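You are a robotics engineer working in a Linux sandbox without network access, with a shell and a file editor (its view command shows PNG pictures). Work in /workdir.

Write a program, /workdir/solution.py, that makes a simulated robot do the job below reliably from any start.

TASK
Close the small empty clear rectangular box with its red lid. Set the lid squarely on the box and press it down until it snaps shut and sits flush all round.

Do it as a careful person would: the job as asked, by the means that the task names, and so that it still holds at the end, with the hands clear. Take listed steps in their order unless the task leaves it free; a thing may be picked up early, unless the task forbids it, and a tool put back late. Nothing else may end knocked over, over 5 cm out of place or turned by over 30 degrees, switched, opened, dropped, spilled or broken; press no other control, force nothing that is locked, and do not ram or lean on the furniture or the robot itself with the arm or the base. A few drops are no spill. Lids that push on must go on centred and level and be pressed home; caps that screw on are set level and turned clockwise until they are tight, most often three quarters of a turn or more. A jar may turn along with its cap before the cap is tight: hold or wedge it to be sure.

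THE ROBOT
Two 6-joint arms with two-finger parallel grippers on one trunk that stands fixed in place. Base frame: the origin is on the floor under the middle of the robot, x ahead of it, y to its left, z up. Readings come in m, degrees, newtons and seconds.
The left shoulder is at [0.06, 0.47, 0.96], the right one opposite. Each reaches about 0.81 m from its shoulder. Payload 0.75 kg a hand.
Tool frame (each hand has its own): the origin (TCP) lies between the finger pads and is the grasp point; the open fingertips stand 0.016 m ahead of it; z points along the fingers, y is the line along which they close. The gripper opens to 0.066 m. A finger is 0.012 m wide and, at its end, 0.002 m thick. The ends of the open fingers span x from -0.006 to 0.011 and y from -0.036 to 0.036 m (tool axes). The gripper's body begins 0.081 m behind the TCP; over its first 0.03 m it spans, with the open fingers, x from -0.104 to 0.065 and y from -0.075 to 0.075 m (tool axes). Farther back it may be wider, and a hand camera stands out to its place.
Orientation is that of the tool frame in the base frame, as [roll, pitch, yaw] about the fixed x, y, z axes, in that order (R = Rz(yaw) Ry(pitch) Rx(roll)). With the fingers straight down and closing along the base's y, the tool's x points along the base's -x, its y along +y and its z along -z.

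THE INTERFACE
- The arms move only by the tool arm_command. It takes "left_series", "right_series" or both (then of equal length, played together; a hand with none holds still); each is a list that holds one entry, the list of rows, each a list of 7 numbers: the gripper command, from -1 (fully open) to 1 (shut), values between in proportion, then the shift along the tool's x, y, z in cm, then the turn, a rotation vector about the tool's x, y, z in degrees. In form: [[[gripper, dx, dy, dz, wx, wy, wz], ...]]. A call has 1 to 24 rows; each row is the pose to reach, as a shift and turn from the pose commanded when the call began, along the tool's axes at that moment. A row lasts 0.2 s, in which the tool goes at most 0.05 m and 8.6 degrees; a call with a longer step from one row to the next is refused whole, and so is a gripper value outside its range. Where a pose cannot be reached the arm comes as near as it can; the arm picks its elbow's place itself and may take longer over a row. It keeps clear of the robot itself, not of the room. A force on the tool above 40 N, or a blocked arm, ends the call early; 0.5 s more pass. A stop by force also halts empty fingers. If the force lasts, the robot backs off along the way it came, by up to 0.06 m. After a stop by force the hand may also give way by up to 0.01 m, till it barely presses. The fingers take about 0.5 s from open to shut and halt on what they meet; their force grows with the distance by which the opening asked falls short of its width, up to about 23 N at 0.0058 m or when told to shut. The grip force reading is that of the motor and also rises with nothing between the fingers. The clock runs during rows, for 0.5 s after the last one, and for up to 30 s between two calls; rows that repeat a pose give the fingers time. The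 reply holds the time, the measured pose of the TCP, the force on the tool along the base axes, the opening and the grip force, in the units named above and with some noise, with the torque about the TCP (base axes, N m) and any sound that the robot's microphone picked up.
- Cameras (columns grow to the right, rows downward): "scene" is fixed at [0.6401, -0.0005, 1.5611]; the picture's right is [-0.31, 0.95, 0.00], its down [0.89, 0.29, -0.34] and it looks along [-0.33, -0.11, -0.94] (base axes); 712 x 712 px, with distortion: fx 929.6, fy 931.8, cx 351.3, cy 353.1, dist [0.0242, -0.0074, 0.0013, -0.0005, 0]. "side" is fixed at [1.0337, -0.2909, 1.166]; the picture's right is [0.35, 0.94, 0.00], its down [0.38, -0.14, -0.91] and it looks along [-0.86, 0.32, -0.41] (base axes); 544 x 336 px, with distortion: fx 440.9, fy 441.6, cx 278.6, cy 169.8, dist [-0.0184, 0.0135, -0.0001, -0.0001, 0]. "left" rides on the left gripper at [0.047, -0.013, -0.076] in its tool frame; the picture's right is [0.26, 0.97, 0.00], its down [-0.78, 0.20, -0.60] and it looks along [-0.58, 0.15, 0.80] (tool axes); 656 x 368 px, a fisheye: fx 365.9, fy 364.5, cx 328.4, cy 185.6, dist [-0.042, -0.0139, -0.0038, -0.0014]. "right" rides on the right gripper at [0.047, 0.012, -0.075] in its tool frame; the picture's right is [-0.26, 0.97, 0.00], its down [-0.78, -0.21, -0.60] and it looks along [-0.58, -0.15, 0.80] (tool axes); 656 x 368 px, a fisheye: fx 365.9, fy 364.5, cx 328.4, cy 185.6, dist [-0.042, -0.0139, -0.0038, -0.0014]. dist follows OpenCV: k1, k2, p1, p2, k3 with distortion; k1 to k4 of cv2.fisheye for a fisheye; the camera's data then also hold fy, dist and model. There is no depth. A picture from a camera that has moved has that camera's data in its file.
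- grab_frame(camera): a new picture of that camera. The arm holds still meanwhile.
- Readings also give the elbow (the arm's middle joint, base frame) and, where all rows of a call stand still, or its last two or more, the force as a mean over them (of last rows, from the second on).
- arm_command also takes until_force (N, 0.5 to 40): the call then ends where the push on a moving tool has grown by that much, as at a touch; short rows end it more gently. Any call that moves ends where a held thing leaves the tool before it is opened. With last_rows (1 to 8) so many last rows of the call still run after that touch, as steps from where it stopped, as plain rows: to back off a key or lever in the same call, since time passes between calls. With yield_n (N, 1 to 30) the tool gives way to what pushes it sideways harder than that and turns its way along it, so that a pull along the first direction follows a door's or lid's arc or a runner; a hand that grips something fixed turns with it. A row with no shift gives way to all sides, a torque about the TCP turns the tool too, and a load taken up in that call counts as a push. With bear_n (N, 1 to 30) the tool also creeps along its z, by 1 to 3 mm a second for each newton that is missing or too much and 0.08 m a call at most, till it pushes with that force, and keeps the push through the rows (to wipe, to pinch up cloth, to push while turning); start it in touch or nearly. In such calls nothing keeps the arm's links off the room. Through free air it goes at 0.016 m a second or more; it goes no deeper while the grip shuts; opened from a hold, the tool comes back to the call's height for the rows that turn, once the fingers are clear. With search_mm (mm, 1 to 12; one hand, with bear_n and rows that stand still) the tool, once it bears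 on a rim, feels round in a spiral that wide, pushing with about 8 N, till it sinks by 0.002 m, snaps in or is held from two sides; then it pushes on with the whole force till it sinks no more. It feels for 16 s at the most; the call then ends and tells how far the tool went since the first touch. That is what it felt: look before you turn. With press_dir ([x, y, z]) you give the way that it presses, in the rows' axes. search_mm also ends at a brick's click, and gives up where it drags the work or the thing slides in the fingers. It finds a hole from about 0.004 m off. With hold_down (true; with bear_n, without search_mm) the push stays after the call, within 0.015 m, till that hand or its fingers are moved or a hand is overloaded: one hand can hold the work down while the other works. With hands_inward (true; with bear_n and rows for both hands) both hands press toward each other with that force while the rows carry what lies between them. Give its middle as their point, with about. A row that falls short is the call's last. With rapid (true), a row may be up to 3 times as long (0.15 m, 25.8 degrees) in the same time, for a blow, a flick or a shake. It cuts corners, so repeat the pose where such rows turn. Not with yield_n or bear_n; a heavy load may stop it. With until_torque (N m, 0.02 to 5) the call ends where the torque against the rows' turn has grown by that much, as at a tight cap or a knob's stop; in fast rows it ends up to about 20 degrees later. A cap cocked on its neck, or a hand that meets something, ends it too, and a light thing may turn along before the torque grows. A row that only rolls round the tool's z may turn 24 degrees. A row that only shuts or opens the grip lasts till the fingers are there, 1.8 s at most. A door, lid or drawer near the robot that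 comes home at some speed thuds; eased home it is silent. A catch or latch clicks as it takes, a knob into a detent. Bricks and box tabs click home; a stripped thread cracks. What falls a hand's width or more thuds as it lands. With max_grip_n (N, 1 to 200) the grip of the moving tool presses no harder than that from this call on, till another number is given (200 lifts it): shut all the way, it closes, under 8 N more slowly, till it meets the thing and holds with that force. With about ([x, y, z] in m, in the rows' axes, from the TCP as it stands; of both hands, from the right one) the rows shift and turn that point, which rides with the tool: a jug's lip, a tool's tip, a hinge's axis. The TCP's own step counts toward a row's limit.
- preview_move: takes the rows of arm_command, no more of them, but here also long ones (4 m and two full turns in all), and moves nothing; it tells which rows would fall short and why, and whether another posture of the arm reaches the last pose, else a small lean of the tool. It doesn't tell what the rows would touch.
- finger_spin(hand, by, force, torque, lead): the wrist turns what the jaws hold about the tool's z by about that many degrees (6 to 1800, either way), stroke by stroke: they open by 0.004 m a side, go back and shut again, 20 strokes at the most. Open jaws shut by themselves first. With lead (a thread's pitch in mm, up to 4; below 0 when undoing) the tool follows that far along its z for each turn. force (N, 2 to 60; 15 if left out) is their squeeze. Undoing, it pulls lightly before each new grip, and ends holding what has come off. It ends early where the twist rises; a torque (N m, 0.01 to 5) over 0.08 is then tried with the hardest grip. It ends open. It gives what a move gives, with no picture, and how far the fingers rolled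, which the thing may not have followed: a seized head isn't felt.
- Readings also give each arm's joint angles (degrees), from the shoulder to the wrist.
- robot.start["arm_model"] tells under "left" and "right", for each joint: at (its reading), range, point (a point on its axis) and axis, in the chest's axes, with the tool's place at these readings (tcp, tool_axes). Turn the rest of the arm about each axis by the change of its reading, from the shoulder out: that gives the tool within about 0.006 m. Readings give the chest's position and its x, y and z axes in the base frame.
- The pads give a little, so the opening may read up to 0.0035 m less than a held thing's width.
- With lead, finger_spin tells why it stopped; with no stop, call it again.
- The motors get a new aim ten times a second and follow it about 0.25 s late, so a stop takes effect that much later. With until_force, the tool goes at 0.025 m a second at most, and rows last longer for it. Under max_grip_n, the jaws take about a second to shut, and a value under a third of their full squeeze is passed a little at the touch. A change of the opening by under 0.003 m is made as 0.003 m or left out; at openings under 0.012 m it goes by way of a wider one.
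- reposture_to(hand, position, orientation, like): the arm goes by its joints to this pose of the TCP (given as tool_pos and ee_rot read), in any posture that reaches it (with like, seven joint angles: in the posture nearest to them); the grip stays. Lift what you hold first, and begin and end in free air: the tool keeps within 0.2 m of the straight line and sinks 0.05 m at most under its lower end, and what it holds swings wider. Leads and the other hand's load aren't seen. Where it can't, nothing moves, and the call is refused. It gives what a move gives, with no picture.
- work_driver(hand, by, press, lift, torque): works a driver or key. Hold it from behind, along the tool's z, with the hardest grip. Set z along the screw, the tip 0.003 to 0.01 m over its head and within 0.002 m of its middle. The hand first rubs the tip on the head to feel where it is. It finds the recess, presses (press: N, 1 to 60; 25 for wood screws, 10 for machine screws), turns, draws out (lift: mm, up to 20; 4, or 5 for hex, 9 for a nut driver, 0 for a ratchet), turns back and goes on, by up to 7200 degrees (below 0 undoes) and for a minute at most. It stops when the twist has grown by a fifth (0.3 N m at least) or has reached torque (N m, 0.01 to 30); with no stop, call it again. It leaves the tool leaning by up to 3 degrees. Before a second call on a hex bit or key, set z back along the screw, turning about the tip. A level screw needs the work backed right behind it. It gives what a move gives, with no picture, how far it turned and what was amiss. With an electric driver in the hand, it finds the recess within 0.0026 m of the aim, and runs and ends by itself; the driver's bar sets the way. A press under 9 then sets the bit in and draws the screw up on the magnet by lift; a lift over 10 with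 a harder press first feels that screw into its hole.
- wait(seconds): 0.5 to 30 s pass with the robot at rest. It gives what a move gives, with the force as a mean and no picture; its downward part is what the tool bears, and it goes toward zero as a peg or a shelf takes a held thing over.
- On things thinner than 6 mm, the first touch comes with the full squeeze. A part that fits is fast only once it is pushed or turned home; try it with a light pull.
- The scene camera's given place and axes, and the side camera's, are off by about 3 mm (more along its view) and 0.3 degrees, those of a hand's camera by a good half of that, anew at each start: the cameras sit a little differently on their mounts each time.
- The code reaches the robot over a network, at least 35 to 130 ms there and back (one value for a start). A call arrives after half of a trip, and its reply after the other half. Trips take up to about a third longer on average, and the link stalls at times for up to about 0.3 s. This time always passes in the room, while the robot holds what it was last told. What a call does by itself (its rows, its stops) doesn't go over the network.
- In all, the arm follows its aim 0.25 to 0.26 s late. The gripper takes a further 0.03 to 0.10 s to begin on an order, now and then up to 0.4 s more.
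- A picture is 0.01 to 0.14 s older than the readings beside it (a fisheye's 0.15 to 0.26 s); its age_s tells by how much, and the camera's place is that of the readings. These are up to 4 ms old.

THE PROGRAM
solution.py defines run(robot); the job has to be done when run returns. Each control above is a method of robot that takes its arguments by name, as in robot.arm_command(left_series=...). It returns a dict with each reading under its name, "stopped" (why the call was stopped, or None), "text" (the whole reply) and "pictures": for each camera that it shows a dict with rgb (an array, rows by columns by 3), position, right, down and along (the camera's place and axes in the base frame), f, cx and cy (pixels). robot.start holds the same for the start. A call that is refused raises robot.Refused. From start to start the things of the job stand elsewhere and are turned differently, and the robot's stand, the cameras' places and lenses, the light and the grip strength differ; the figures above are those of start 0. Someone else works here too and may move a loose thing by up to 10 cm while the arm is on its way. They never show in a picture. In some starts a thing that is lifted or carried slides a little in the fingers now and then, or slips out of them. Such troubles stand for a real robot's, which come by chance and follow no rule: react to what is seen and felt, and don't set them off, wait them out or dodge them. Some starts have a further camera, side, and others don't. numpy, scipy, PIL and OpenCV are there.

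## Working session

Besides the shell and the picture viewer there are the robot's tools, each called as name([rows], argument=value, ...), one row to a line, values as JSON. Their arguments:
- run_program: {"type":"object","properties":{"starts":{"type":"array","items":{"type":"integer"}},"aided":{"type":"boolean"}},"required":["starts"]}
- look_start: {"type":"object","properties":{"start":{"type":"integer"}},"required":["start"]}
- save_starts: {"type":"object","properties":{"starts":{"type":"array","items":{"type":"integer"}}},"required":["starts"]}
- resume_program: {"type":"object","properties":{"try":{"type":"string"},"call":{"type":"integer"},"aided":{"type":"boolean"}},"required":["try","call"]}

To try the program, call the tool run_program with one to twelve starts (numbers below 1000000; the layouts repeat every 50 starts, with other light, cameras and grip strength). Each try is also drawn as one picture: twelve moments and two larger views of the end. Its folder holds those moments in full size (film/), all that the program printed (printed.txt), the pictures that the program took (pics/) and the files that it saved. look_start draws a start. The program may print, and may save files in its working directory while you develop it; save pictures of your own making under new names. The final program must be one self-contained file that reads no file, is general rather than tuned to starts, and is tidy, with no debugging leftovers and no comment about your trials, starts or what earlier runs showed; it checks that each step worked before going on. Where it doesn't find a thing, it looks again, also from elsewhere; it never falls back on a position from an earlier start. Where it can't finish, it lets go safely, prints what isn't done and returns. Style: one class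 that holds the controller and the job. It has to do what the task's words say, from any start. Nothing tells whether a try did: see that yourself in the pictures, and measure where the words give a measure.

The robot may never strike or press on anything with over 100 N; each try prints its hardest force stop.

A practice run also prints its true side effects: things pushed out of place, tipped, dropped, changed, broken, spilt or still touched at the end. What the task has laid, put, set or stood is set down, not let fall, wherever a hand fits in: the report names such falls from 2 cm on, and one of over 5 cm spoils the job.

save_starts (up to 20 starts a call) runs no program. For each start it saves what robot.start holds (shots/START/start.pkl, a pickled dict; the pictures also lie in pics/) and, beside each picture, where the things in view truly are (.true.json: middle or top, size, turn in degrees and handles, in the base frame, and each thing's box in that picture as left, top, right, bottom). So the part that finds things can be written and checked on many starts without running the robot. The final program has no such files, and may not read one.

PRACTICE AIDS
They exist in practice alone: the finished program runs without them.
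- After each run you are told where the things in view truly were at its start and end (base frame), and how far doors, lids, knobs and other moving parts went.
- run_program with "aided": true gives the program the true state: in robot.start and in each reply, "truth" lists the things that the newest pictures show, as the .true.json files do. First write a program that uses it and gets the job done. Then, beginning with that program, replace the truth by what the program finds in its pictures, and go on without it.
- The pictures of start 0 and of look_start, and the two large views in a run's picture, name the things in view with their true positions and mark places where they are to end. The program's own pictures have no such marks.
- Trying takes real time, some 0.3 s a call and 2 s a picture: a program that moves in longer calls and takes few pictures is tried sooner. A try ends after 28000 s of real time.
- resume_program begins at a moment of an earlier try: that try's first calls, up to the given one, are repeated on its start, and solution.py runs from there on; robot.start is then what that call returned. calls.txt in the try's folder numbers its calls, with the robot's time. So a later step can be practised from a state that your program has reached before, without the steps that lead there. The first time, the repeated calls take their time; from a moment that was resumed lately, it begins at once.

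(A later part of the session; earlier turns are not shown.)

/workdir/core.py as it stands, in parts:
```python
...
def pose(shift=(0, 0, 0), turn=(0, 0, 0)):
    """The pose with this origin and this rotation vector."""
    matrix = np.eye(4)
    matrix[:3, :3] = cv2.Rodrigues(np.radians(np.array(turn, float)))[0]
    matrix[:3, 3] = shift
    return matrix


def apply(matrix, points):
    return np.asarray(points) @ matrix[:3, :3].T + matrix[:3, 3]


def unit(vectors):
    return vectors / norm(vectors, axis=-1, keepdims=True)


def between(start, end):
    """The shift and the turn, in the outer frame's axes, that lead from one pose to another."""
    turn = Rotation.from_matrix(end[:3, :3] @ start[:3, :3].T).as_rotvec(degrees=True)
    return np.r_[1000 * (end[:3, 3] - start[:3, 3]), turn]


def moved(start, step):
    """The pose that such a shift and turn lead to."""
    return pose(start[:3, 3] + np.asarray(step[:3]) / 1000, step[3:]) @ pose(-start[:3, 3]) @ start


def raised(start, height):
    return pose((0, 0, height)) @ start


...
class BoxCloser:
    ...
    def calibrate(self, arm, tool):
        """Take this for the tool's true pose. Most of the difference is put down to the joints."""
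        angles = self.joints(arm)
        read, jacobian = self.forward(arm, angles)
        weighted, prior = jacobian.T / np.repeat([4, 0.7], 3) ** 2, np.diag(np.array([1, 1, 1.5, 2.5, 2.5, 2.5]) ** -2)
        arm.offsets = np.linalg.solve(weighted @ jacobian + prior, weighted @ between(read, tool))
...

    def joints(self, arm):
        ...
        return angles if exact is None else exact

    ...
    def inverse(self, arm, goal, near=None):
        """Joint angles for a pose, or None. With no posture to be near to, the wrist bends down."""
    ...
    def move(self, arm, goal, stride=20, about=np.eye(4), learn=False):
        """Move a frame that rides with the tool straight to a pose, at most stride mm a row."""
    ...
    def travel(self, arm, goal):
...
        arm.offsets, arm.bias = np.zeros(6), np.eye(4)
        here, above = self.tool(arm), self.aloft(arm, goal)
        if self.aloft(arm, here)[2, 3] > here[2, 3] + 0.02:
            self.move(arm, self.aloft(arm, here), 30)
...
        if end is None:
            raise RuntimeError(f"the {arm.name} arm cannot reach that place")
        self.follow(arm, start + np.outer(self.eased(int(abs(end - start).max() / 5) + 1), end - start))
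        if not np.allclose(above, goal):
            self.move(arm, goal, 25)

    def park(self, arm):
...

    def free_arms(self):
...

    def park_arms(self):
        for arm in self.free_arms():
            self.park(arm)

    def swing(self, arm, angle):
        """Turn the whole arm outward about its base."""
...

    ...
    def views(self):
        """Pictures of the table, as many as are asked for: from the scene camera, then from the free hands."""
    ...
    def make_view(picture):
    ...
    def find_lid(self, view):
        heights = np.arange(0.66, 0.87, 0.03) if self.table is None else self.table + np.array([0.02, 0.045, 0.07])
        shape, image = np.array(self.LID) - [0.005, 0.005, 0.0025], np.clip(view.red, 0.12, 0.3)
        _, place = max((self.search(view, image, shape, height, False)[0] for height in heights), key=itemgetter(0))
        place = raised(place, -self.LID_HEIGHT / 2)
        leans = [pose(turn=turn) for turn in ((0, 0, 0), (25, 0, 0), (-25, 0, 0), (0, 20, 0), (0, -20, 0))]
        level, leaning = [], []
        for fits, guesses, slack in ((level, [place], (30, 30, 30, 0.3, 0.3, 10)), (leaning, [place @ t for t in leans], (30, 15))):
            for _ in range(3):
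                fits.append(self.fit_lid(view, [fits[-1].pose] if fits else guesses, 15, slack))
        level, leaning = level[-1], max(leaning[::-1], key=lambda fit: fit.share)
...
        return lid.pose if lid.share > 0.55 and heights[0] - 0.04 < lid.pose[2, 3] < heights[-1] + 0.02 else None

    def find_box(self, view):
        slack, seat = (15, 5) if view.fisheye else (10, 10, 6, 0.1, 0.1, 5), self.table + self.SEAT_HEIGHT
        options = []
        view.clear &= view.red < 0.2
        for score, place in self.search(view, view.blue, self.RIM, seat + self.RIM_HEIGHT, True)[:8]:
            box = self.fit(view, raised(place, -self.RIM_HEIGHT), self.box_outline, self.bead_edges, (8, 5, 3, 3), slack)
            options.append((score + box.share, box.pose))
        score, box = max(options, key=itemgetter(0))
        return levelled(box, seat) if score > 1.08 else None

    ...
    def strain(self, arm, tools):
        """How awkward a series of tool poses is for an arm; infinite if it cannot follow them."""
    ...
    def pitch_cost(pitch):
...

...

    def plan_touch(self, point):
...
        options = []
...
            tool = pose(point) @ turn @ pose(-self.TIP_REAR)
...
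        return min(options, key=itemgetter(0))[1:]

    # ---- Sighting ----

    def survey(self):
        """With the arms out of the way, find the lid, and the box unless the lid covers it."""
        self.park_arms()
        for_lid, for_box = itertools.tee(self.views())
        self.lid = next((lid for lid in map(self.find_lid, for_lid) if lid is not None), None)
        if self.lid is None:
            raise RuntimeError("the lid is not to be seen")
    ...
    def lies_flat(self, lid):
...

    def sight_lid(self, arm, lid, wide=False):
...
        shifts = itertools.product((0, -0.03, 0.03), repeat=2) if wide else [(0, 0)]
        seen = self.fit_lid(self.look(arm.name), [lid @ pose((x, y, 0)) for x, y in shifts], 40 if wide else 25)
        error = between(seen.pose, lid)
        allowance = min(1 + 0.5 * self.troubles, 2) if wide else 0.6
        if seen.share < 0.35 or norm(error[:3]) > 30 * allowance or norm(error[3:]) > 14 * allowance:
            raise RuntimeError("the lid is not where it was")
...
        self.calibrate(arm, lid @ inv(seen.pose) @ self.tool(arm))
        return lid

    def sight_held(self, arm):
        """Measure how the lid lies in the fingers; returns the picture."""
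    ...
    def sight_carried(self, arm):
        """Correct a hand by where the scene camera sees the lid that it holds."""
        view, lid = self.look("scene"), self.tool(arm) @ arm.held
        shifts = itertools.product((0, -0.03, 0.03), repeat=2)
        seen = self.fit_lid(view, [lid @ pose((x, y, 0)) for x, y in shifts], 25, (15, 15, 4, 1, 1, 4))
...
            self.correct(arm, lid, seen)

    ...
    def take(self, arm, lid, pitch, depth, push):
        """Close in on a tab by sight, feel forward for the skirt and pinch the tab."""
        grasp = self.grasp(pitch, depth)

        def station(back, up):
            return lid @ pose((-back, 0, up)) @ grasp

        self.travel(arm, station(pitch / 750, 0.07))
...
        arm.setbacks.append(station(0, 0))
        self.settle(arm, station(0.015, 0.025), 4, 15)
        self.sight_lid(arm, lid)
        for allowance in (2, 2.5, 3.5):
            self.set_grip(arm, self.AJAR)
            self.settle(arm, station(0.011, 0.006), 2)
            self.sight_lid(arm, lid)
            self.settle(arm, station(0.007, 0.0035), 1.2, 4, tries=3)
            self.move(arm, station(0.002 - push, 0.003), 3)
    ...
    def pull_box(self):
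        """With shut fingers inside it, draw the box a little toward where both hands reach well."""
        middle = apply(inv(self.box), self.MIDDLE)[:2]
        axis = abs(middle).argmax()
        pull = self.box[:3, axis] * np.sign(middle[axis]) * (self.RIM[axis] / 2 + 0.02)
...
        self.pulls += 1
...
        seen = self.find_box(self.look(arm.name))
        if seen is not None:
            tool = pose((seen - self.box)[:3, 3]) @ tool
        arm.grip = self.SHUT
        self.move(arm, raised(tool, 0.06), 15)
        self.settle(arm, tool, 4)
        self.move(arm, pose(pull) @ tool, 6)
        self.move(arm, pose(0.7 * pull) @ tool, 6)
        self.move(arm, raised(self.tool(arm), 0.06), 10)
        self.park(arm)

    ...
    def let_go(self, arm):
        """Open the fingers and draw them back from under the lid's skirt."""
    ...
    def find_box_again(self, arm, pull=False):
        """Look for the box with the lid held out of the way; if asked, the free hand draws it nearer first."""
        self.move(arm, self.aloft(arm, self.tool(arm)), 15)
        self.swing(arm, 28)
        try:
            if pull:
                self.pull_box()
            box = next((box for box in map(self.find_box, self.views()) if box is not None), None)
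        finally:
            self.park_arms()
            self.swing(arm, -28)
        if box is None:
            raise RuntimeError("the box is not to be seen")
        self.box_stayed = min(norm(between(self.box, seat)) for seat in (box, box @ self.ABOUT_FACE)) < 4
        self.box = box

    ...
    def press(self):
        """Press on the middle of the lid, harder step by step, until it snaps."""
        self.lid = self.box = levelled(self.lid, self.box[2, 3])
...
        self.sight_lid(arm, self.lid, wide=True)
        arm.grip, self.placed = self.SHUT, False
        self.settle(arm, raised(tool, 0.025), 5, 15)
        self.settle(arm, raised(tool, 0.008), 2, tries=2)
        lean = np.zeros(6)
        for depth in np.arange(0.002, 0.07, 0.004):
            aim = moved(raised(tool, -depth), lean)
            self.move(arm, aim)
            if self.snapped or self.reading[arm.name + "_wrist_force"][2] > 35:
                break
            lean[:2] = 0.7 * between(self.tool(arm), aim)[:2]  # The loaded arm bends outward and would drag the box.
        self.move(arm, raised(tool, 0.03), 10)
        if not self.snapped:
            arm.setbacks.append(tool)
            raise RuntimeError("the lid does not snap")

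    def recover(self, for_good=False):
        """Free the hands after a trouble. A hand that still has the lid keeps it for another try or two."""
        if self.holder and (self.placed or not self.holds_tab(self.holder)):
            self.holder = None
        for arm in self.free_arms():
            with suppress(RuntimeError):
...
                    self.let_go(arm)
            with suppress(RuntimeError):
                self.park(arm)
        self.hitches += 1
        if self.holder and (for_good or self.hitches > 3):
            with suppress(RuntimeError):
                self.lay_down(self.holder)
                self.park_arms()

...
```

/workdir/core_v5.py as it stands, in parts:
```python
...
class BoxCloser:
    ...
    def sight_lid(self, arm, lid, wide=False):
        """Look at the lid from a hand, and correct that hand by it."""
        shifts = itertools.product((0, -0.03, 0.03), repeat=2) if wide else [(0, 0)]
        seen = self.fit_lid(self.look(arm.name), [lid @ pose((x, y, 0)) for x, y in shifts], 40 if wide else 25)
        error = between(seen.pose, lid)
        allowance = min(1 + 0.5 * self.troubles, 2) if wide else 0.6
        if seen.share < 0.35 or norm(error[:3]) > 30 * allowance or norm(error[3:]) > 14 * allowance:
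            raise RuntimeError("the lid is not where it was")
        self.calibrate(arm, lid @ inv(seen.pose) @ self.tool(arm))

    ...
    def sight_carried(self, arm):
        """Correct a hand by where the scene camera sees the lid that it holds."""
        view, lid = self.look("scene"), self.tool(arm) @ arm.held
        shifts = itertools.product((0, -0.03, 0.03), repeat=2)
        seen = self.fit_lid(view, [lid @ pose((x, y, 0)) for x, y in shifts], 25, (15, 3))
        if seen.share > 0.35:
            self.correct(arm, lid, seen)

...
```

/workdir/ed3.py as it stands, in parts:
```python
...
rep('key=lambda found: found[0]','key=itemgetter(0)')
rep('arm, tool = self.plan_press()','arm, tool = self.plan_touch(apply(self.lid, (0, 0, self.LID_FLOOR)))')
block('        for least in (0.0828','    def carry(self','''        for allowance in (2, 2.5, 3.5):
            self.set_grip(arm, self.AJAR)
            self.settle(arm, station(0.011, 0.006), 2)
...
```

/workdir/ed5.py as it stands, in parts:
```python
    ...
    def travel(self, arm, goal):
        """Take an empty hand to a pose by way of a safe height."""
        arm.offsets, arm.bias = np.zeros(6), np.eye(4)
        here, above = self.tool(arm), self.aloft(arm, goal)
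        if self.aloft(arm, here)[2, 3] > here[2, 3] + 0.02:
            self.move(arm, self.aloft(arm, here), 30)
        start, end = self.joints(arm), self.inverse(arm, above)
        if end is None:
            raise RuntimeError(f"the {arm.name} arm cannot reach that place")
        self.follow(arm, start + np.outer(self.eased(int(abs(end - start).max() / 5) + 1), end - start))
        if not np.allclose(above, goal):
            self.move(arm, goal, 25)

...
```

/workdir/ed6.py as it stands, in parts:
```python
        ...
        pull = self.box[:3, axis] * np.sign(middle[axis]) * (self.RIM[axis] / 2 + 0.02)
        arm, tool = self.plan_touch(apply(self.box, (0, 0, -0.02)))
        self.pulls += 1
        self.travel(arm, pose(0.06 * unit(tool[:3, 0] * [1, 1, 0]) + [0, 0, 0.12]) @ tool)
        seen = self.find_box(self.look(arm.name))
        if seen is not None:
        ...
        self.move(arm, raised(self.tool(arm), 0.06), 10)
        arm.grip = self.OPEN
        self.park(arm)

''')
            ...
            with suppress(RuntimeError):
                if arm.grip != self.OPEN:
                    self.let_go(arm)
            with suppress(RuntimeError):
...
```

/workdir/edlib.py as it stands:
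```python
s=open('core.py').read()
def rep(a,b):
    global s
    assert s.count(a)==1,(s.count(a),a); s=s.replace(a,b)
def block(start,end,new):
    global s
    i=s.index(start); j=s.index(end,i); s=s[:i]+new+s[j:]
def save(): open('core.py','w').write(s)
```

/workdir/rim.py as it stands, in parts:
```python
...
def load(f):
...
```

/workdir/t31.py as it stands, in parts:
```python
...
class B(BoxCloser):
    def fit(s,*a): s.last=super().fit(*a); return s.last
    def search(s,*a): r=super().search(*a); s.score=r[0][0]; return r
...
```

```bash
cd /workdir && cat > ed13.py <<'EOF'
from edlib import *
# 1 find_lid
block('        level, leaning = level[-1], max(leaning[::-1]', '    def find_box(self, view):', '''        level, leaning = level[-1], max(leaning[::-1], key=lambda fit: fit.share)
        rests = self.table is None or level.share > 0.8 and min(
            abs(level.pose - place)[2, 3] for place in (self.spot, self.box) if place is not None) < 0.009
        lid = level if rests or level.share > leaning.share - 0.05 else leaning
        return lid.pose if lid.share > 0.55 and heights[0] - 0.04 < lid.pose[2, 3] < heights[-1] + 0.02 else None

''')
rep('''        rests = self.table is None or level.share > 0.8 and min(
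            abs(level.pose - place)[2, 3] for place in (self.spot, self.box) if place is not None) < 0.009
''','''        support = self.box if self.placed or self.snapped else self.spot
        rests = support is None or (level.share > 0.8 and abs(level.pose - support)[2, 3] < 0.009)
''')
# 2 find_box
rep('''        options = []
        for score, place in self.search(view, view.blue''','''        options = []
        view.clear &= view.red < 0.2
        for score, place in self.search(view, view.blue''')
# 3 sight_lid
rep('''        """Look at the lid from a hand, and correct that hand by it."""
''','''        """Look at the lid from a hand, and correct that hand by it. Returns the lid's pose."""
''')
rep('''        self.calibrate(arm, lid @ inv(seen.pose) @ self.tool(arm))

    def sight_held''','''        if wide and not (self.holder or self.placed or self.lies_flat(lid)):  # From afar, a lean is judged poorly.
            lid = moved(lid, [0, 0, 0, *(error[3:5] * min(0, 4 / norm(error[3:5]) - 1)), 0])
        self.calibrate(arm, lid @ inv(seen.pose) @ self.tool(arm))
        return lid

    def sight_held''')
rep('''        self.sight_lid(arm, lid, wide=True)
        arm.setbacks.append(station(0, 0))''','''        lid = self.sight_lid(arm, lid, wide=True)
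        arm.setbacks.append(station(0, 0))''')
# 4 sight_carried
rep('''for x, y in shifts], 25, (15, 3))
        if seen.share > 0.35:
''','''for x, y in shifts], 25, (15, 15, 4, 1, 1, 4))
        if seen.share > 0.35 and np.all(abs(between(lid, seen.pose)[2:5]) < (25, 6, 6)):
''')
# 5 find_box_again / recover
rep('''            box = next((box for box in map(self.find_box, self.views()) if box is not None), None)
            self.park_arms()
        finally:
            self.swing(arm, -28)
''','''            box = next((box for box in map(self.find_box, self.views()) if box is not None), None)
        finally:
            self.park_arms()
            self.swing(arm, -28)
''')
rep('''        """Take an empty hand to a pose by way of a safe height."""''','''        """Take an empty hand to a pose by way of a safe height, and open it there."""''')
rep('''        start, end = self.joints(arm), self.inverse(arm, above)
''','''        start, end, arm.grip = self.joints(arm), self.inverse(arm, above), self.OPEN
''')
rep('''        arm.grip = self.OPEN
        self.travel(arm, station(pitch / 750, 0.07))''','''        self.travel(arm, station(pitch / 750, 0.07))''')
rep('''        arm.grip = self.OPEN
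        self.park(arm)
''','''        self.park(arm)
''')
rep('''        self.move(arm, raised(tool, 0.03), 10)
        arm.grip = self.OPEN
''','''        self.move(arm, raised(tool, 0.03), 10)
''')
rep('''                if arm.grip != self.OPEN:
                    self.let_go(arm)''','''                if arm.held is not None or arm.grip == self.AJAR:
                    self.let_go(arm)''')
# 6 plan_touch
block('    def plan_touch(self, point):','    # ---- Sighting ----','''    def plan_touch(self, point):
        """The handier arm, its pose with the shut fingertips at a point, and a pose for looking at that point."""
        options = []
        for arm, pitch in itertools.product(self.free_arms(), (20, 27, 34)):
            reach = unit((point - arm.points[1]) * [1, 1, 0])
            turn = pose(turn=(0, 0, np.degrees(np.arctan2(reach[1], reach[0])))) @ pose(turn=(0, -pitch, 0)) @ self.DOWN
            tool = pose(point) @ turn @ pose(-self.TIP_REAR)
            cost = self.strain(arm, [tool, raised(tool, 0.06)]) + self.pitch_cost(pitch)
            options.append((cost, arm, tool, pose([0, 0, 0.07] - 0.003 * pitch * reach) @ tool))
        return min(options, key=itemgetter(0))[1:]

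''')
rep('''        arm, tool = self.plan_touch(apply(self.box, (0, 0, -0.02)))
        self.pulls += 1
        self.travel(arm, pose(0.06 * unit(tool[:3, 0] * [1, 1, 0]) + [0, 0, 0.12]) @ tool)
''','''        arm, tool, lookout = self.plan_touch(apply(self.box, (0, 0, -0.02)))
        self.pulls += 1
        self.travel(arm, raised(lookout, 0.05))
''')
rep('''        arm, tool = self.plan_touch(apply(self.lid, (0, 0, self.LID_FLOOR)))
        self.travel(arm, pose(0.06 * unit(tool[:3, 0] * [1, 1, 0]) + [0, 0, 0.07]) @ tool)
''','''        arm, tool, lookout = self.plan_touch(apply(self.lid, (0, 0, self.LID_FLOOR)))
        self.travel(arm, lookout)
''')
save()
EOF
python3 ed13.py && python3 -c "import core" && grep -n "plan_touch" *.py | head; time python3 t31.py scene > v/t31_new.txt; awk '{print}' v/t31_new.txt | cut -c1-170 | head -100
```

```text
core.py:666:    def plan_touch(self, point):
core.py:802:        arm, tool, lookout = self.plan_touch(apply(self.box, (0, 0, -0.02)))
core.py:921:        arm, tool, lookout = self.plan_touch(apply(self.lid, (0, 0, self.LID_FLOOR)))
core_v3.py:581:    def plan_touch(self, point):
core_v3.py:708:        arm, tool = self.plan_touch(apply(self.box, (0, 0, -0.02)))
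core_v3.py:813:        arm, tool = self.plan_touch(apply(self.lid, (0, 0, self.LID_FLOOR)))
core_v4.py:651:    def plan_touch(self, point):
core_v4.py:783:        arm, tool = self.plan_touch(apply(self.box, (0, 0, -0.02)))
core_v4.py:903:        arm, tool = self.plan_touch(apply(self.lid, (0, 0, self.LID_FLOOR)))
core_v5.py:663:    def plan_touch(self, point):
  0 scene lid 1.00 [-4.3  2.9 -6.3 -0.3  0.3 -0.3] box 0.82 0.32 [-3.6  4.8 -6.3  0.   0.  -0.3]
  1 scene lid 0.90 [ 2.9 -0.6  2.3 -0.   0.1  0.1] box 0.56 0.32 [ 0.7 -0.1  2.3  0.   0.   0.3]
  2 scene lid 0.88 [ 2.8 -4.7  4.4 -0.1  0.2 -0.1] box 0.83 0.30 [ 3.3 -3.6  0.   0.   0.   0.1]
  3 scene lid 0.67 [-0.3 -4.4 -4.1  0.  -0.4  0.1] box 0.83 0.23 [-0.9 -3.5  0.   0.   0.  -0.5]
  4 scene lid 0.75 [ 8.4 -1.8 -2.7 -0.  -0.5 -0.2] box 0.89 0.27 [ 6.2 -1.2  0.   0.   0.   0.1]
  5 scene lid 1.00 [ 2.5  2.9  2.7 -0.2 -0.2  0.3] box 0.93 1.00 [1.9 3.3 2.7 0.  0.  0.6]
  6 scene lid 0.81 [-0.5  3.2 -3.3  0.2 -0.4  0.2] box 0.94 0.35 [-1.2  2.8  0.   0.   0.  -0. ]
  7 scene lid 0.94 [ 4.5 -3.2 -0.7  0.  -0.3 -0.3] box 0.60 0.30 [ 1.2 -1.6 -0.7  0.   0.  -0.6]
  8 scene lid 0.63 [ 0.4 -6.  -8.9 -0.2 -0.2  0.5] box 0.54 0.30 [-10.7  -2.3   0.    0.    0.   -0.2]
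  9 scene lid 0.42 None box 0.73 0.34 [-3.9 -0.5  0.   0.   0.  -0.3]
 10 scene lid 0.86 [-1.8  0.7 -6.4  0.  -0.4  0.5] box 0.73 0.24 [-5.5  3.2  0.   0.   0.   0.4]
 11 scene lid 1.00 [ 1.4  0.7  5.  -0.   0.  -0.2] box 0.53 0.30 [ 0.4  0.8  5.   0.   0.  -0.4]
 12 scene lid 0.94 [ 1.8 -1.1 -2.1  0.  -0.3 -0.2] box 0.85 0.29 [-0.4  0.2 -2.1  0.   0.   0.5]
 13 scene lid 1.00 [ 3.3 -0.  -3.2 -0.1  0.2  0.1] box 0.83 0.34 [ 5.5 -2.3 -3.2  0.   0.   0.1]
 14 scene lid 0.76 [-6.   3.2 -8.3  0.   0.2  0.4] box 0.83 0.94 [-5.6  3.2  0.   0.   0.  -0.2]
 15 scene lid 0.99 [-1.6 -4.7 -6.7 -0.3 -0.3  0.2] box 0.69 0.26 [-3.1 -3.5 -6.7  0.   0.   0.6]
 16 scene lid 0.98 [ 0.2 -0.8  0.9  0.1 -0.1 -0.1] box 0.58 0.27 [-0.6 -0.2  0.9  0.   0.  -0.3]
 17 scene lid 0.81 [-4.  -3.4 -3.9  0.2  0.1  0. ] box 0.90 0.42 [-3.4 -0.7  0.   0.   0.  -0.6]
 18 scene lid 0.65 [ 1.1  1.2 -6.4  0.  -0.3  0.1] box 0.72 0.32 [0.2 2.8 0.  0.  0.  0.5]
 19 scene lid 0.98 [-5.3 -3.3 -4.5 -0.2  0.1 -0.4] box 0.88 1.00 [-2.7 -1.2 -4.5  0.   0.   0.1]
 20 scene lid 1.00 [-10.3  -3.   -2.6  -0.   -0.    0.2] box 0.92 0.44 [-9.4 -5.  -2.6  0.   0.  -0.5]
 21 scene lid 0.91 [-2.8 -0.6 -1.   0.  -0.   0.3] box 0.60 0.76 [-4.4 -0.3 -1.   0.   0.  -0.1]
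 22 scene lid 0.79 [-0.1 -0.3  1.3 -0.2  0.2 -0.1] box 0.96 0.31 [0.1 2.  0.  0.  0.  0.3]
 23 scene lid 0.99 [-7.5  1.  -4.8 -0.1 -0.   0.2] box 0.82 0.43 [-5.4 -1.2 -4.8  0.   0.   0.5]
 24 scene lid 0.76 [ 0.3  0.3  0.5  0.1 -0.  -0.2] box 0.87 0.36 [-0.7  0.8  0.   0.   0.  -0. ]
 25 scene lid 0.68 [-0.8 -4.2 -5.8  0.1 -0.1  0.1] box 0.62 0.90 [-3.3 -3.2  0.   0.   0.  -0.2]
 26 scene lid 0.91 [ 4.9  1.6 -2.   0.1 -0.2 -0.3] box 0.88 0.30 [ 3.7  3.3 -2.   0.   0.  -0.4]
 27 scene lid 0.99 [-4.  -4.2  4.9  0.5  0.4 -0.2] box 0.89 0.37 [-2.6 -2.5  4.9  0.   0.   0.2]
 28 scene lid 0.60 [ 1.8 -2.1  0.8  0.1 -0.3  0.4] box 0.57 0.98 [-3.3 -0.3  0.   0.   0.   0.3]
 29 scene lid 0.99 [ 6.1  2.7 -1.3 -0.2 -0.5  0.3] box 0.67 0.43 [ 1.8  2.2 -1.3  0.   0.   0.8]
 50 scene lid 0.89 [-0.9 -1.5  4.7 -0.2  0.2 -0.1] box 0.67 0.29 [-0.1 -1.   0.   0.   0.  -0.1]
 51 scene lid 0.80 [ 0.7 -4.1  4.4 -0.1 -0.   0.3] box 0.71 0.99 [ 0.  -4.5  0.   0.   0.   0.3]
 52 scene lid 0.91 [ -0.5 -12.3  -6.8  -0.1  -0.8   0.1] box 0.69 0.85 [ 0.7 -7.1 -6.8  0.   0.   0. ]
 53 scene lid 0.69 [-3.4  2.8 -4.8  0.1 -0.1  0.1] box 0.53 0.29 [-4.2  2.3  0.   0.   0.   0.2]
 54 scene lid 0.94 [ 1.2 -4.  -1.1  0.1 -0.2  0.3] box 0.81 0.92 [-0.  -3.6 -1.1  0.   0.   0.1]
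 55 scene lid 0.99 [-0.  -4.   4.6 -0.5  0.1  0.2] box 0.80 0.30 [-0.5 -3.   4.6  0.   0.   0.6]
 56 scene lid 0.91 [-1.7 -4.8 -8.1  0.2 -0.3 -0.1] box 0.86 0.29 [-1.4 -1.1 -8.1  0.   0.  -0.1]
 57 scene lid 0.99 [ 3.8  4.  -4.2  0.1 -0.4 -0.1] box 0.87 0.34 [ 2.4  4.3 -4.2  0.   0.  -0.2]
 58 scene lid 0.41 None box 0.80 0.31 [-3.1 -3.8  0.   0.   0.  -0.4]
 59 scene lid 0.77 [ -1.   -9.8 -10.8  -0.2  -0.4   0.5] box 0.78 0.30 [-3.1 -6.8  0.   0.   0.   0.1]
 60 scene lid 0.73 [ 8.6 -7.3  0.3 -0.  -0.6  0.2] box 0.90 0.32 [ 6.5 -4.2  0.   0.   0.   0.2]
 61 scene lid 0.83 [ 1.3 -5.6 -9.6  0.1 -0.5 -0.1] box 0.77 0.96 [-0.9 -2.4  0.   0.   0.  -0.4]
 62 scene lid 0.99 [ 0.8  0.2 -9.  -0.   0.1 -0.2] box 0.34 0.29 None
 63 scene lid 1.00 [ 3.5 -2.8 -1.2  0.1  0.1 -0.1] box 0.80 0.43 [ 2.4 -2.2 -1.2  0.   0.  -0.2]
 64 scene lid 0.77 [  3.8   0.4 -11.3   0.1   0.3   0.2] box 0.90 0.30 [ 0.1 -0.7  0.   0.   0.  -0.4]
 65 scene lid 1.00 [-1.7 -3.8 -8.8 -0.   0.1  0.2] box 0.51 0.36 [-3.2 -4.6 -8.8  0.   0.   0.9]
 66 scene lid 0.81 [-1.  -3.6 -4.7 -0.2  0.1  0.1] box 0.75 0.30 [ 0.8 -3.7  0.   0.   0.  -0.4]
 67 scene lid 0.99 [ 3.9  3.   3.2 -0.1 -0.1  0. ] box 0.62 0.30 [ 3.1  0.4  3.2  0.   0.  -0.1]
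 68 scene lid 0.43 [ 7.2 -4.5  4.6  0.  -0.1 -0.2] box 0.93 1.00 [ 6.4 -2.2  0.   0.   0.   0.4]
 69 scene lid 0.90 [-0.1 -6.  -0.4  0.   0.  -0.4] box 0.65 0.21 [ 1.6 -3.3  0.   0.   0.   0. ]
 70 scene lid 0.97 [ 0.1  3.6 -7.1 -0.1 -0.1  0.1] box 0.78 0.52 [ 2.  -0.1 -7.1  0.   0.  -0.4]
 71 scene lid 0.99 [-1.  -1.2 -2.1 -0.1 -0.2 -0.1] box 0.54 0.24 [-2.9  0.2 -2.1  0.   0.  -0.1]
 72 scene lid 0.99 [ 0.6  1.3 -1.6 -0.  -0.3 -0.1] box 0.86 0.30 [ 1.1  1.  -1.6  0.   0.   0.3]
 73 scene lid 0.86 [ -4.7  -2.4 -12.1   0.7  -0.4  -0.1] box 0.77 1.00 [-3.1  0.2  0.   0.   0.   0.1]
 74 scene lid 0.99 [ 1.  -4.3  3.1 -0.   0.  -0.1] box 0.78 0.29 [ 1.  -3.1  3.1  0.   0.   0.1]
 75 scene lid 0.95 [ 0.6 -4.5  3.4  0.1 -0.5 -0.1] box 0.87 0.42 [-1.8 -3.6  3.4  0.   0.  -0.1]
 76 scene lid 0.99 [-1.  -0.6 -6.3  0.1 -0.3  0. ] box 0.90 1.00 [-2.1  1.2 -6.3  0.   0.  -0.5]
 77 scene lid 0.76 [ 3.7 -0.2  6.8  0.2 -0.1  0.1] box 0.73 0.46 [1.7 0.5 0.  0.  0.  0.3]
 78 scene lid 1.00 [-1.7  3.4 -7.2 -0.2  0.1  0.1] box 0.78 0.39 [-1.7  3.  -7.2  0.   0.   0.2]
 79 scene lid 0.73 [-2.6 -2.  -6.9 -0.  -0.   0.3] box 0.51 0.44 [-5.3 -4.   0.   0.   0.   1. ]
107 scene lid 0.98 [ 1.  -0.6 -5.6  0.1 -0.4  0.1] box 0.52 0.32 [-5.1 -1.9 -5.6  0.   0.   0.5]
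114 scene lid 0.88 [ -0.2  -1.2 -14.6  -0.1  -0.4   0.1] box 0.65 0.79 [ 7.1  2.4  0.   0.   0.  -0.3]
125 scene lid 0.77 [-2.6 -2.5 -9.  -0.1 -0.1  0.1] box 0.67 0.30 [-3.6 -0.   0.   0.   0.   0.3]
128 scene lid 1.00 [ 3.5  1.   1.2 -0.3  0.2 -0.1] box 0.78 0.41 [ 4.3  1.5  1.2  0.   0.  -0.1]
157 scene lid 0.94 [ 4.8 -5.8 -5.3 -0.2  0.1 -0.3] box 0.79 0.29 [ 1.9 -3.  -5.3  0.   0.  -0. ]
164 scene lid 0.98 [  0.8   2.6 -10.5   0.1   0.1  -0.1] box 0.88 0.27 [ -0.8   3.  -10.5   0.    0.   -0.7]
175 scene lid 0.99 [ 7.4 -6.8  0.8  0.1 -0.5  0.1] box 0.79 1.00 [ 3.8 -7.5  0.8  0.   0.   0.1]
178 scene lid 0.91 [-0.  -4.4 -9.4  0.1 -0.3  0.1] box 0.65 0.39 [ 1.1 -2.2 -9.4  0.   0.   0.2]
207 scene lid 0.89 [-1.   2.1 -5.6 -0.6  0.1 -0.2] box 0.82 1.00 [-2.4  4.3  0.   0.   0.   0. ]
228 scene lid 0.98 [-4.  -0.4 -2.6 -0.2 -0.1  0.2] box 0.82 0.42 [-2.8 -2.2 -2.6  0.   0.   0.2]
real	1m2.706s
user	1m59.815s
sys	0m2.620s
```

```bash
cd /workdir && cp core.py core_new.py && cp core_v5.py core.py && python3 t31.py scene 8 9 58 62 12 65 79 11 | cut -c1-170; cp core_new.py core.py; ls shots/62/pics; python3 - <<'EOF'
import pickle,numpy as np,os
from core import *
for s in sorted(int(x) for x in os.listdir('shots')):
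    d=pickle.load(open(f'shots/{s}/start.pkl','rb')); v=BoxCloser.make_view(d['pictures']['scene'])
    print(s,'%.3f/%.2f'%((v.red>0.2).mean(),np.median(v.red[250:500,200:500])),end='  ')
EOF
```

```text
  8 scene lid 0.63 [ 0.4 -6.  -8.9 -0.2 -0.2  0.5] box 0.54 0.30 [-10.7  -2.3   0.    0.    0.   -0.2]
  9 scene lid 0.42 None box 0.73 0.34 [-3.9 -0.5  0.   0.   0.  -0.3]
 58 scene lid 0.41 None box 0.80 0.31 [-3.1 -3.8  0.   0.   0.  -0.4]
 62 scene lid 0.99 [ 0.8  0.2 -9.  -0.   0.1 -0.2] box 0.34 0.68 None
 12 scene lid 0.94 [ 1.8 -1.1 -2.1  0.  -0.3 -0.2] box 0.85 0.34 [-0.4  0.2 -2.1  0.   0.   0.5]
 65 scene lid 1.00 [-1.7 -3.8 -8.8 -0.   0.1  0.2] box 0.51 0.33 [-3.2 -4.6 -8.8  0.   0.   0.9]
 79 scene lid 0.73 [-2.6 -2.  -6.9 -0.  -0.   0.3] box 0.51 0.44 [-5.3 -4.   0.   0.   0.   1. ]
 11 scene lid 1.00 [ 1.4  0.7  5.  -0.   0.  -0.2] box 0.53 0.43 [ 0.4  0.8  5.   0.   0.  -0.4]
000_left.json
000_left.png
000_left.true.json
000_right.json
000_right.png
000_right.true.json
000_scene.json
000_scene.png
000_scene.true.json
000_side.json
000_side.png
000_side.true.json
0 0.044/0.00  1 0.030/0.00  2 0.038/0.00  3 0.015/0.00  4 0.028/0.00  5 0.043/0.00  6 0.038/0.02  7 0.028/0.00  8 0.020/0.01  9 0.010/0.00  10 0.022/0.03  11 0.032/0.00  12 0.024/0.00  13 0.023/0.00  14 0.018/0.00  15 0.022/0.00  16 0.036/0.00  17 0.037/0.00  18 0.016/0.03  19 0.041/0.01  20 0.028/0.01  21 0.022/0.00  22 0.042/0.00  23 0.028/0.00  24 0.019/0.02  25 0.020/0.00  26 0.021/0.02  27 0.021/0.02  28 0.015/0.01  29 0.018/0.00  50 0.044/0.00  51 0.048/0.02  52 0.030/0.00  53 0.019/0.00  54 0.032/0.00  55 0.045/0.02  56 0.037/0.00  57 0.033/0.00  58 0.013/0.01  59 0.023/0.00  60 0.012/0.00  61 0.020/0.00  62 0.024/0.00  63 0.024/0.01  64 0.027/0.00  65 0.038/0.00  66 0.047/0.00  67 0.035/0.00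  68 0.031/0.01  69 0.036/0.02  70 0.033/0.04  71 0.024/0.00  72 0.042/0.00  73 0.042/0.00  74 0.026/0.00  75 0.031/0.00  76 0.023/0.00  77 0.024/0.00  78 0.027/0.02  79 0.023/0.00  107 0.025/0.01  114 0.020/0.00  125 0.024/0.00  128 0.028/0.00  157 0.018/0.00  164 0.035/0.00  175 0.023/0.00  178 0.023/0.00  207 0.025/0.00  228 0.022/0.00  
```

run_program(starts=[172,173,200,202,204,209,211,212,213,216,221,229], aided=true)

```text
start 172: the program ran to its end; ended at 148 s after 89 calls; force stops 0; side effects: none; picture: runs/028_start172/film.png
truly, at the start (base frame, m): sample box middle [0.415, 0.105, 0.75], turned 164.0 degrees; lid middle [0.53, -0.106, 0.738], turned -135.0 degrees; storage box middle [0.494, 0.486, 0.788], turned -129.0 degrees; kitchen scale middle [0.75, 0.092, 0.729], turned -45.0 degrees; kitchen scale tare button middle [0.728, -0.008, 0.739], slid to -0.0 (shut 0.0, open 0.002)
truly, at the end (base frame, m): sample box middle [0.424, 0.107, 0.75], turned 165.0 degrees; storage box middle [0.494, 0.486, 0.788], turned -129.0 degrees; lid middle [0.424, 0.107, 0.779], turned -15.0 degrees
truly, parts that move: kitchen scale tare button slides from 0 (shut) to 2 (open) mm: -0 at the start, -0 to -0 on the way, -0 at the end

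start 173: the program ran to its end; ended at 99 s after 60 calls; force stops 0; side effects: none; picture: runs/028_start173/film.png
truly, at the start (base frame, m): sample box middle [0.525, 0.013, 0.75], turned 43.0 degrees; lid middle [0.53, -0.177, 0.738], turned -135.0 degrees; storage box middle [0.493, 0.416, 0.788], turned -129.0 degrees; kitchen scale middle [0.75, 0.021, 0.729], turned -45.0 degrees; kitchen scale tare button middle [0.728, -0.078, 0.739], slid to -0.0 (shut 0.0, open 0.002)
truly, at the end (base frame, m): sample box middle [0.528, 0.015, 0.75], turned 43.0 degrees; storage box middle [0.493, 0.416, 0.788], turned -129.0 degrees; plastic dish middle [0.399, 0.724, 0.739], turned -135.0 degrees; cord lock middle [0.36, 0.75, 0.73], turned -125.0 degrees; cord lock middle [0.422, 0.756, 0.73], turned -165.0 degrees; cord lock middle [0.397, 0.781, 0.73], turned 65.0 degrees
truly, parts that move: kitchen scale tare button slides from 0 (shut) to 2 (open) mm: -0 at the start, -0 to -0 on the way, -0 at the end; burred cord lock plunger slides from 0 (shut) to 3 (open) mm: -0 at the start, -0 to -0 on the way, -0 at the end

start 200: the program ran to its end; ended at 148 s after 90 calls; force stops 0; side effects: none; picture: runs/028_start200/film.png
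truly, at the start (base frame, m): sample box middle [0.519, -0.037, 0.75], turned -63.0 degrees; lid middle [0.601, -0.177, 0.738], turned -135.0 degrees; storage box middle [0.564, 0.416, 0.788], turned -129.0 degrees
truly, at the end (base frame, m): sample box middle [0.523, -0.039, 0.75], turned -63.0 degrees; storage box middle [0.564, 0.416, 0.788], turned -129.0 degrees; plastic dish middle [0.47, 0.724, 0.739], turned -135.0 degrees; cord lock middle [0.431, 0.75, 0.73], turned -125.0 degrees
truly, parts that move: kitchen scale tare button slides from 0 (shut) to 2 (open) mm: -0 at the start, -0 to -0 on the way, -0 at the end

start 202: the program ran to its end; ended at 102 s after 62 calls; force stops 0; side effects: none; picture: runs/028_start202/film.png
truly, at the start (base frame, m): sample box middle [0.453, 0.059, 0.75], turned -142.0 degrees; storage box middle [0.423, 0.416, 0.788], turned -129.0 degrees; lid middle [0.46, -0.177, 0.738], turned -135.0 degrees; kitchen scale middle [0.679, 0.021, 0.729], turned -45.0 degrees; kitchen scale tare button middle [0.657, -0.078, 0.739], slid to -0.0 (shut 0.0, open 0.002)
truly, at the end (base frame, m): sample box middle [0.461, 0.059, 0.75], turned -141.0 degrees; storage box middle [0.423, 0.416, 0.788], turned -129.0 degrees; plastic dish middle [0.328, 0.724, 0.739], turned -135.0 degrees; cord lock middle [0.289, 0.75, 0.73], turned -125.0 degrees
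truly, parts that move: kitchen scale tare button slides from 0 (shut) to 2 (open) mm: -0 at the start, -0 to -0 on the way, -0 at the end; burred cord lock plunger slides from 0 (shut) to 3 (open) mm: -0 at the start, -0 to -0 on the way, -0 at the end; black cord lock plunger slides from 0 (shut) to 3 (open) mm: -0 at the start, -0 to -0 on the way, -0 at the end

start 204: the program ran to its end; ended at 93 s after 57 calls; force stops 0; side effects: none; picture: runs/028_start204/film.png
truly, at the start (base frame, m): sample box middle [0.434, 0.049, 0.75], turned 34.0 degrees; lid middle [0.53, -0.177, 0.738], turned -135.0 degrees; storage box middle [0.494, 0.416, 0.788], turned -129.0 degrees
truly, at the end (base frame, m): sample box middle [0.44, 0.052, 0.75], turned 36.0 degrees; storage box middle [0.494, 0.416, 0.788], turned -129.0 degrees
truly, parts that move: kitchen scale tare button slides from 0 (shut) to 2 (open) mm: -0 at the start, -0 to -0 on the way, -0 at the end

start 209: the program ran to its end; ended at 95 s after 59 calls; force stops 0; side effects: none; picture: runs/028_start209/film.png
truly, at the start (base frame, m): sample box middle [0.367, 0.142, 0.75], turned 69.0 degrees; lid middle [0.495, -0.141, 0.738], turned -135.0 degrees; storage box middle [0.458, 0.451, 0.788], turned -129.0 degrees
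truly, at the end (base frame, m): sample box middle [0.368, 0.145, 0.75], turned 70.0 degrees; storage box middle [0.458, 0.451, 0.788], turned -129.0 degrees; lid middle [0.368, 0.145, 0.779], turned -110.0 degrees; plastic dish middle [0.364, 0.759, 0.739], turned -135.0 degrees; cord lock without plunger middle [0.363, 0.776, 0.73], turned -95.0 degrees; cord lock middle [0.325, 0.785, 0.73], turned -125.0 degrees
truly, parts that move: black cord lock plunger slides from 0 (shut) to 3 (open) mm: -0 at the start, -0 to -0 on the way, -0 at the end; kitchen scale tare button slides from 0 (shut) to 2 (open) mm: -0 at the start, -0 to -0 on the way, -0 at the end

start 211: the program ran to its end; ended at 98 s after 57 calls; force stops 0; side effects: none; picture: runs/028_start211/film.png
truly, at the start (base frame, m): sample box middle [0.355, 0.127, 0.75], turned -87.0 degrees; lid middle [0.53, -0.106, 0.738], turned -135.0 degrees; storage box middle [0.493, 0.487, 0.788], turned -129.0 degrees
truly, at the end (base frame, m): sample box middle [0.355, 0.13, 0.75], turned -87.0 degrees; storage box middle [0.493, 0.487, 0.788], turned -129.0 degrees; lid middle [0.355, 0.13, 0.779], turned -87.0 degrees
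truly, parts that move: kitchen scale tare button slides from 0 (shut) to 2 (open) mm: -0 at the start, -0 to -0 on the way, -0 at the end

start 212: the program ran to its end; ended at 558 s after 321 calls; force stops 1, the hardest at 40 N; side effects: none; picture: runs/028_start212/film.png
truly, at the start (base frame, m): sample box middle [0.371, 0.052, 0.75], turned -77.0 degrees; lid middle [0.53, -0.106, 0.738], turned -135.0 degrees; storage box middle [0.493, 0.487, 0.788], turned -129.0 degrees; kitchen scale middle [0.75, 0.092, 0.729], turned -45.0 degrees; kitchen scale tare button middle [0.728, -0.008, 0.739], slid to -0.0 (shut 0.0, open 0.002)
truly, at the end (base frame, m): sample box middle [0.464, 0.081, 0.75], turned -76.0 degrees; storage box middle [0.493, 0.487, 0.788], turned -129.0 degrees
truly, parts that move: kitchen scale tare button slides from 0 (shut) to 2 (open) mm: -0 at the start, -0 to -0 on the way, -0 at the end

start 213: the program ran to its end; ended at 90 s after 55 calls; force stops 0; side effects: none; picture: runs/028_start213/film.png
truly, at the start (base frame, m): sample box middle [0.395, 0.042, 0.75], turned -139.0 degrees; lid middle [0.53, -0.106, 0.738], turned -135.0 degrees; storage box middle [0.494, 0.486, 0.788], turned -129.0 degrees; kitchen scale middle [0.75, 0.092, 0.729], turned -45.0 degrees; kitchen scale tare button middle [0.728, -0.008, 0.739], slid to -0.0 (shut 0.0, open 0.002)
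truly, at the end (base frame, m): sample box middle [0.4, 0.047, 0.75], turned -138.0 degrees; storage box middle [0.494, 0.486, 0.788], turned -129.0 degrees
truly, parts that move: kitchen scale tare button slides from 0 (shut) to 2 (open) mm: -0 at the start, -0 to -0 on the way, -0 at the end

start 216: the program ran to its end; ended at 93 s after 57 calls; force stops 0; side effects: none; picture: runs/028_start216/film.png
truly, at the start (base frame, m): sample box middle [0.485, -0.038, 0.75], turned 59.0 degrees; lid middle [0.53, -0.177, 0.738], turned -135.0 degrees; storage box middle [0.494, 0.416, 0.788], turned -129.0 degrees
truly, at the end (base frame, m): sample box middle [0.485, -0.032, 0.75], turned 59.0 degrees; storage box middle [0.494, 0.416, 0.788], turned -129.0 degrees; cord lock middle [0.45, 0.697, 0.73], turned -53.0 degrees; plastic dish middle [0.399, 0.724, 0.739], turned -135.0 degrees; burred cord lock middle [0.423, 0.72, 0.73], turned -87.0 degrees; cord lock middle [0.456, 0.712, 0.73], turned -173.0 degrees; cord lock without plunger middle [0.399, 0.741, 0.73], turned -95.0 degrees; cord lock middle [0.36, 0.75, 0.73], turned -125.0 degrees; cord lock middle [0.456, 0.728, 0.73], turned 5.0 degrees; cord lock middle [0.383, 0.755, 0.73], turned 15.0 degrees; cord lock middle [0.453, 0.745, 0.73], turned -145.0 degrees; cord lock middle [0.422, 0.756, 0.73], turned -165.0 degrees; burred cord lock middle [0.444, 0.76, 0.73], turned -105.0 degrees; cord lock middle [0.397, 0.781, 0.73], turned 65.0 degrees
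truly, parts that move: kitchen scale tare button slides from 0 (shut) to 2 (open) mm: -0 at the start, -0 to -0 on the way, -0 at the end

start 221: the program ran to its end; ended at 100 s after 58 calls; force stops 0; side effects: none; picture: runs/028_start221/film.png
truly, at the start (base frame, m): sample box middle [0.386, -0.031, 0.75], turned -58.0 degrees; lid middle [0.53, -0.177, 0.738], turned -135.0 degrees; storage box middle [0.494, 0.416, 0.788], turned -129.0 degrees; kitchen scale middle [0.75, 0.021, 0.729], turned -45.0 degrees; kitchen scale tare button middle [0.728, -0.078, 0.739], slid to -0.0 (shut 0.0, open 0.002)
truly, at the end (base frame, m): sample box middle [0.388, -0.023, 0.75], turned -58.0 degrees; storage box middle [0.494, 0.416, 0.788], turned -129.0 degrees; cord lock middle [0.45, 0.697, 0.73], turned -53.0 degrees; plastic dish middle [0.399, 0.724, 0.739], turned -135.0 degrees; burred cord lock middle [0.423, 0.72, 0.73], turned -87.0 degrees; cord lock middle [0.456, 0.712, 0.73], turned -173.0 degrees; black cord lock plunger middle [0.356, 0.744, 0.73], slid to -0.0 (shut 0.0, open 0.003); cord lock without plunger middle [0.399, 0.741, 0.73], turned -95.0 degrees; cord lock middle [0.36, 0.75, 0.73], turned -125.0 degrees; cord lock middle [0.456, 0.728, 0.73], turned 5.0 degrees; cord lock middle [0.383, 0.755, 0.73], turned 15.0 degrees; cord lock middle [0.453, 0.745, 0.73], turned -145.0 degrees; cord lock middle [0.422, 0.756, 0.73], turned -165.0 degrees; burred cord lock middle [0.444, 0.76, 0.73], turned -105.0 degrees; cord lock middle [0.397, 0.781, 0.73], turned 65.0 degrees
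truly, parts that move: kitchen scale tare button slides from 0 (shut) to 2 (open) mm: -0 at the start, -0 to -0 on the way, -0 at the end; black cord lock plunger slides from 0 (shut) to 3 (open) mm: -0 at the start, -0 to -0 on the way, -0 at the end

start 229: the program ran to its end; ended at 100 s after 61 calls; force stops 0; side effects: none; picture: runs/028_start229/film.png
truly, at the start (base frame, m): sample box middle [0.366, 0.083, 0.75], turned -72.0 degrees; lid middle [0.53, -0.177, 0.738], turned -135.0 degrees; storage box middle [0.493, 0.416, 0.788], turned -129.0 degrees
truly, at the end (base frame, m): sample box middle [0.365, 0.084, 0.75], turned -70.0 degrees; storage box middle [0.493, 0.416, 0.788], turned -129.0 degrees; lid middle [0.365, 0.084, 0.779], turned -70.0 degrees
truly, parts that move: kitchen scale tare button slides from 0 (shut) to 2 (open) mm: -0 at the start, -0 to -0 on the way, -0 at the end
```

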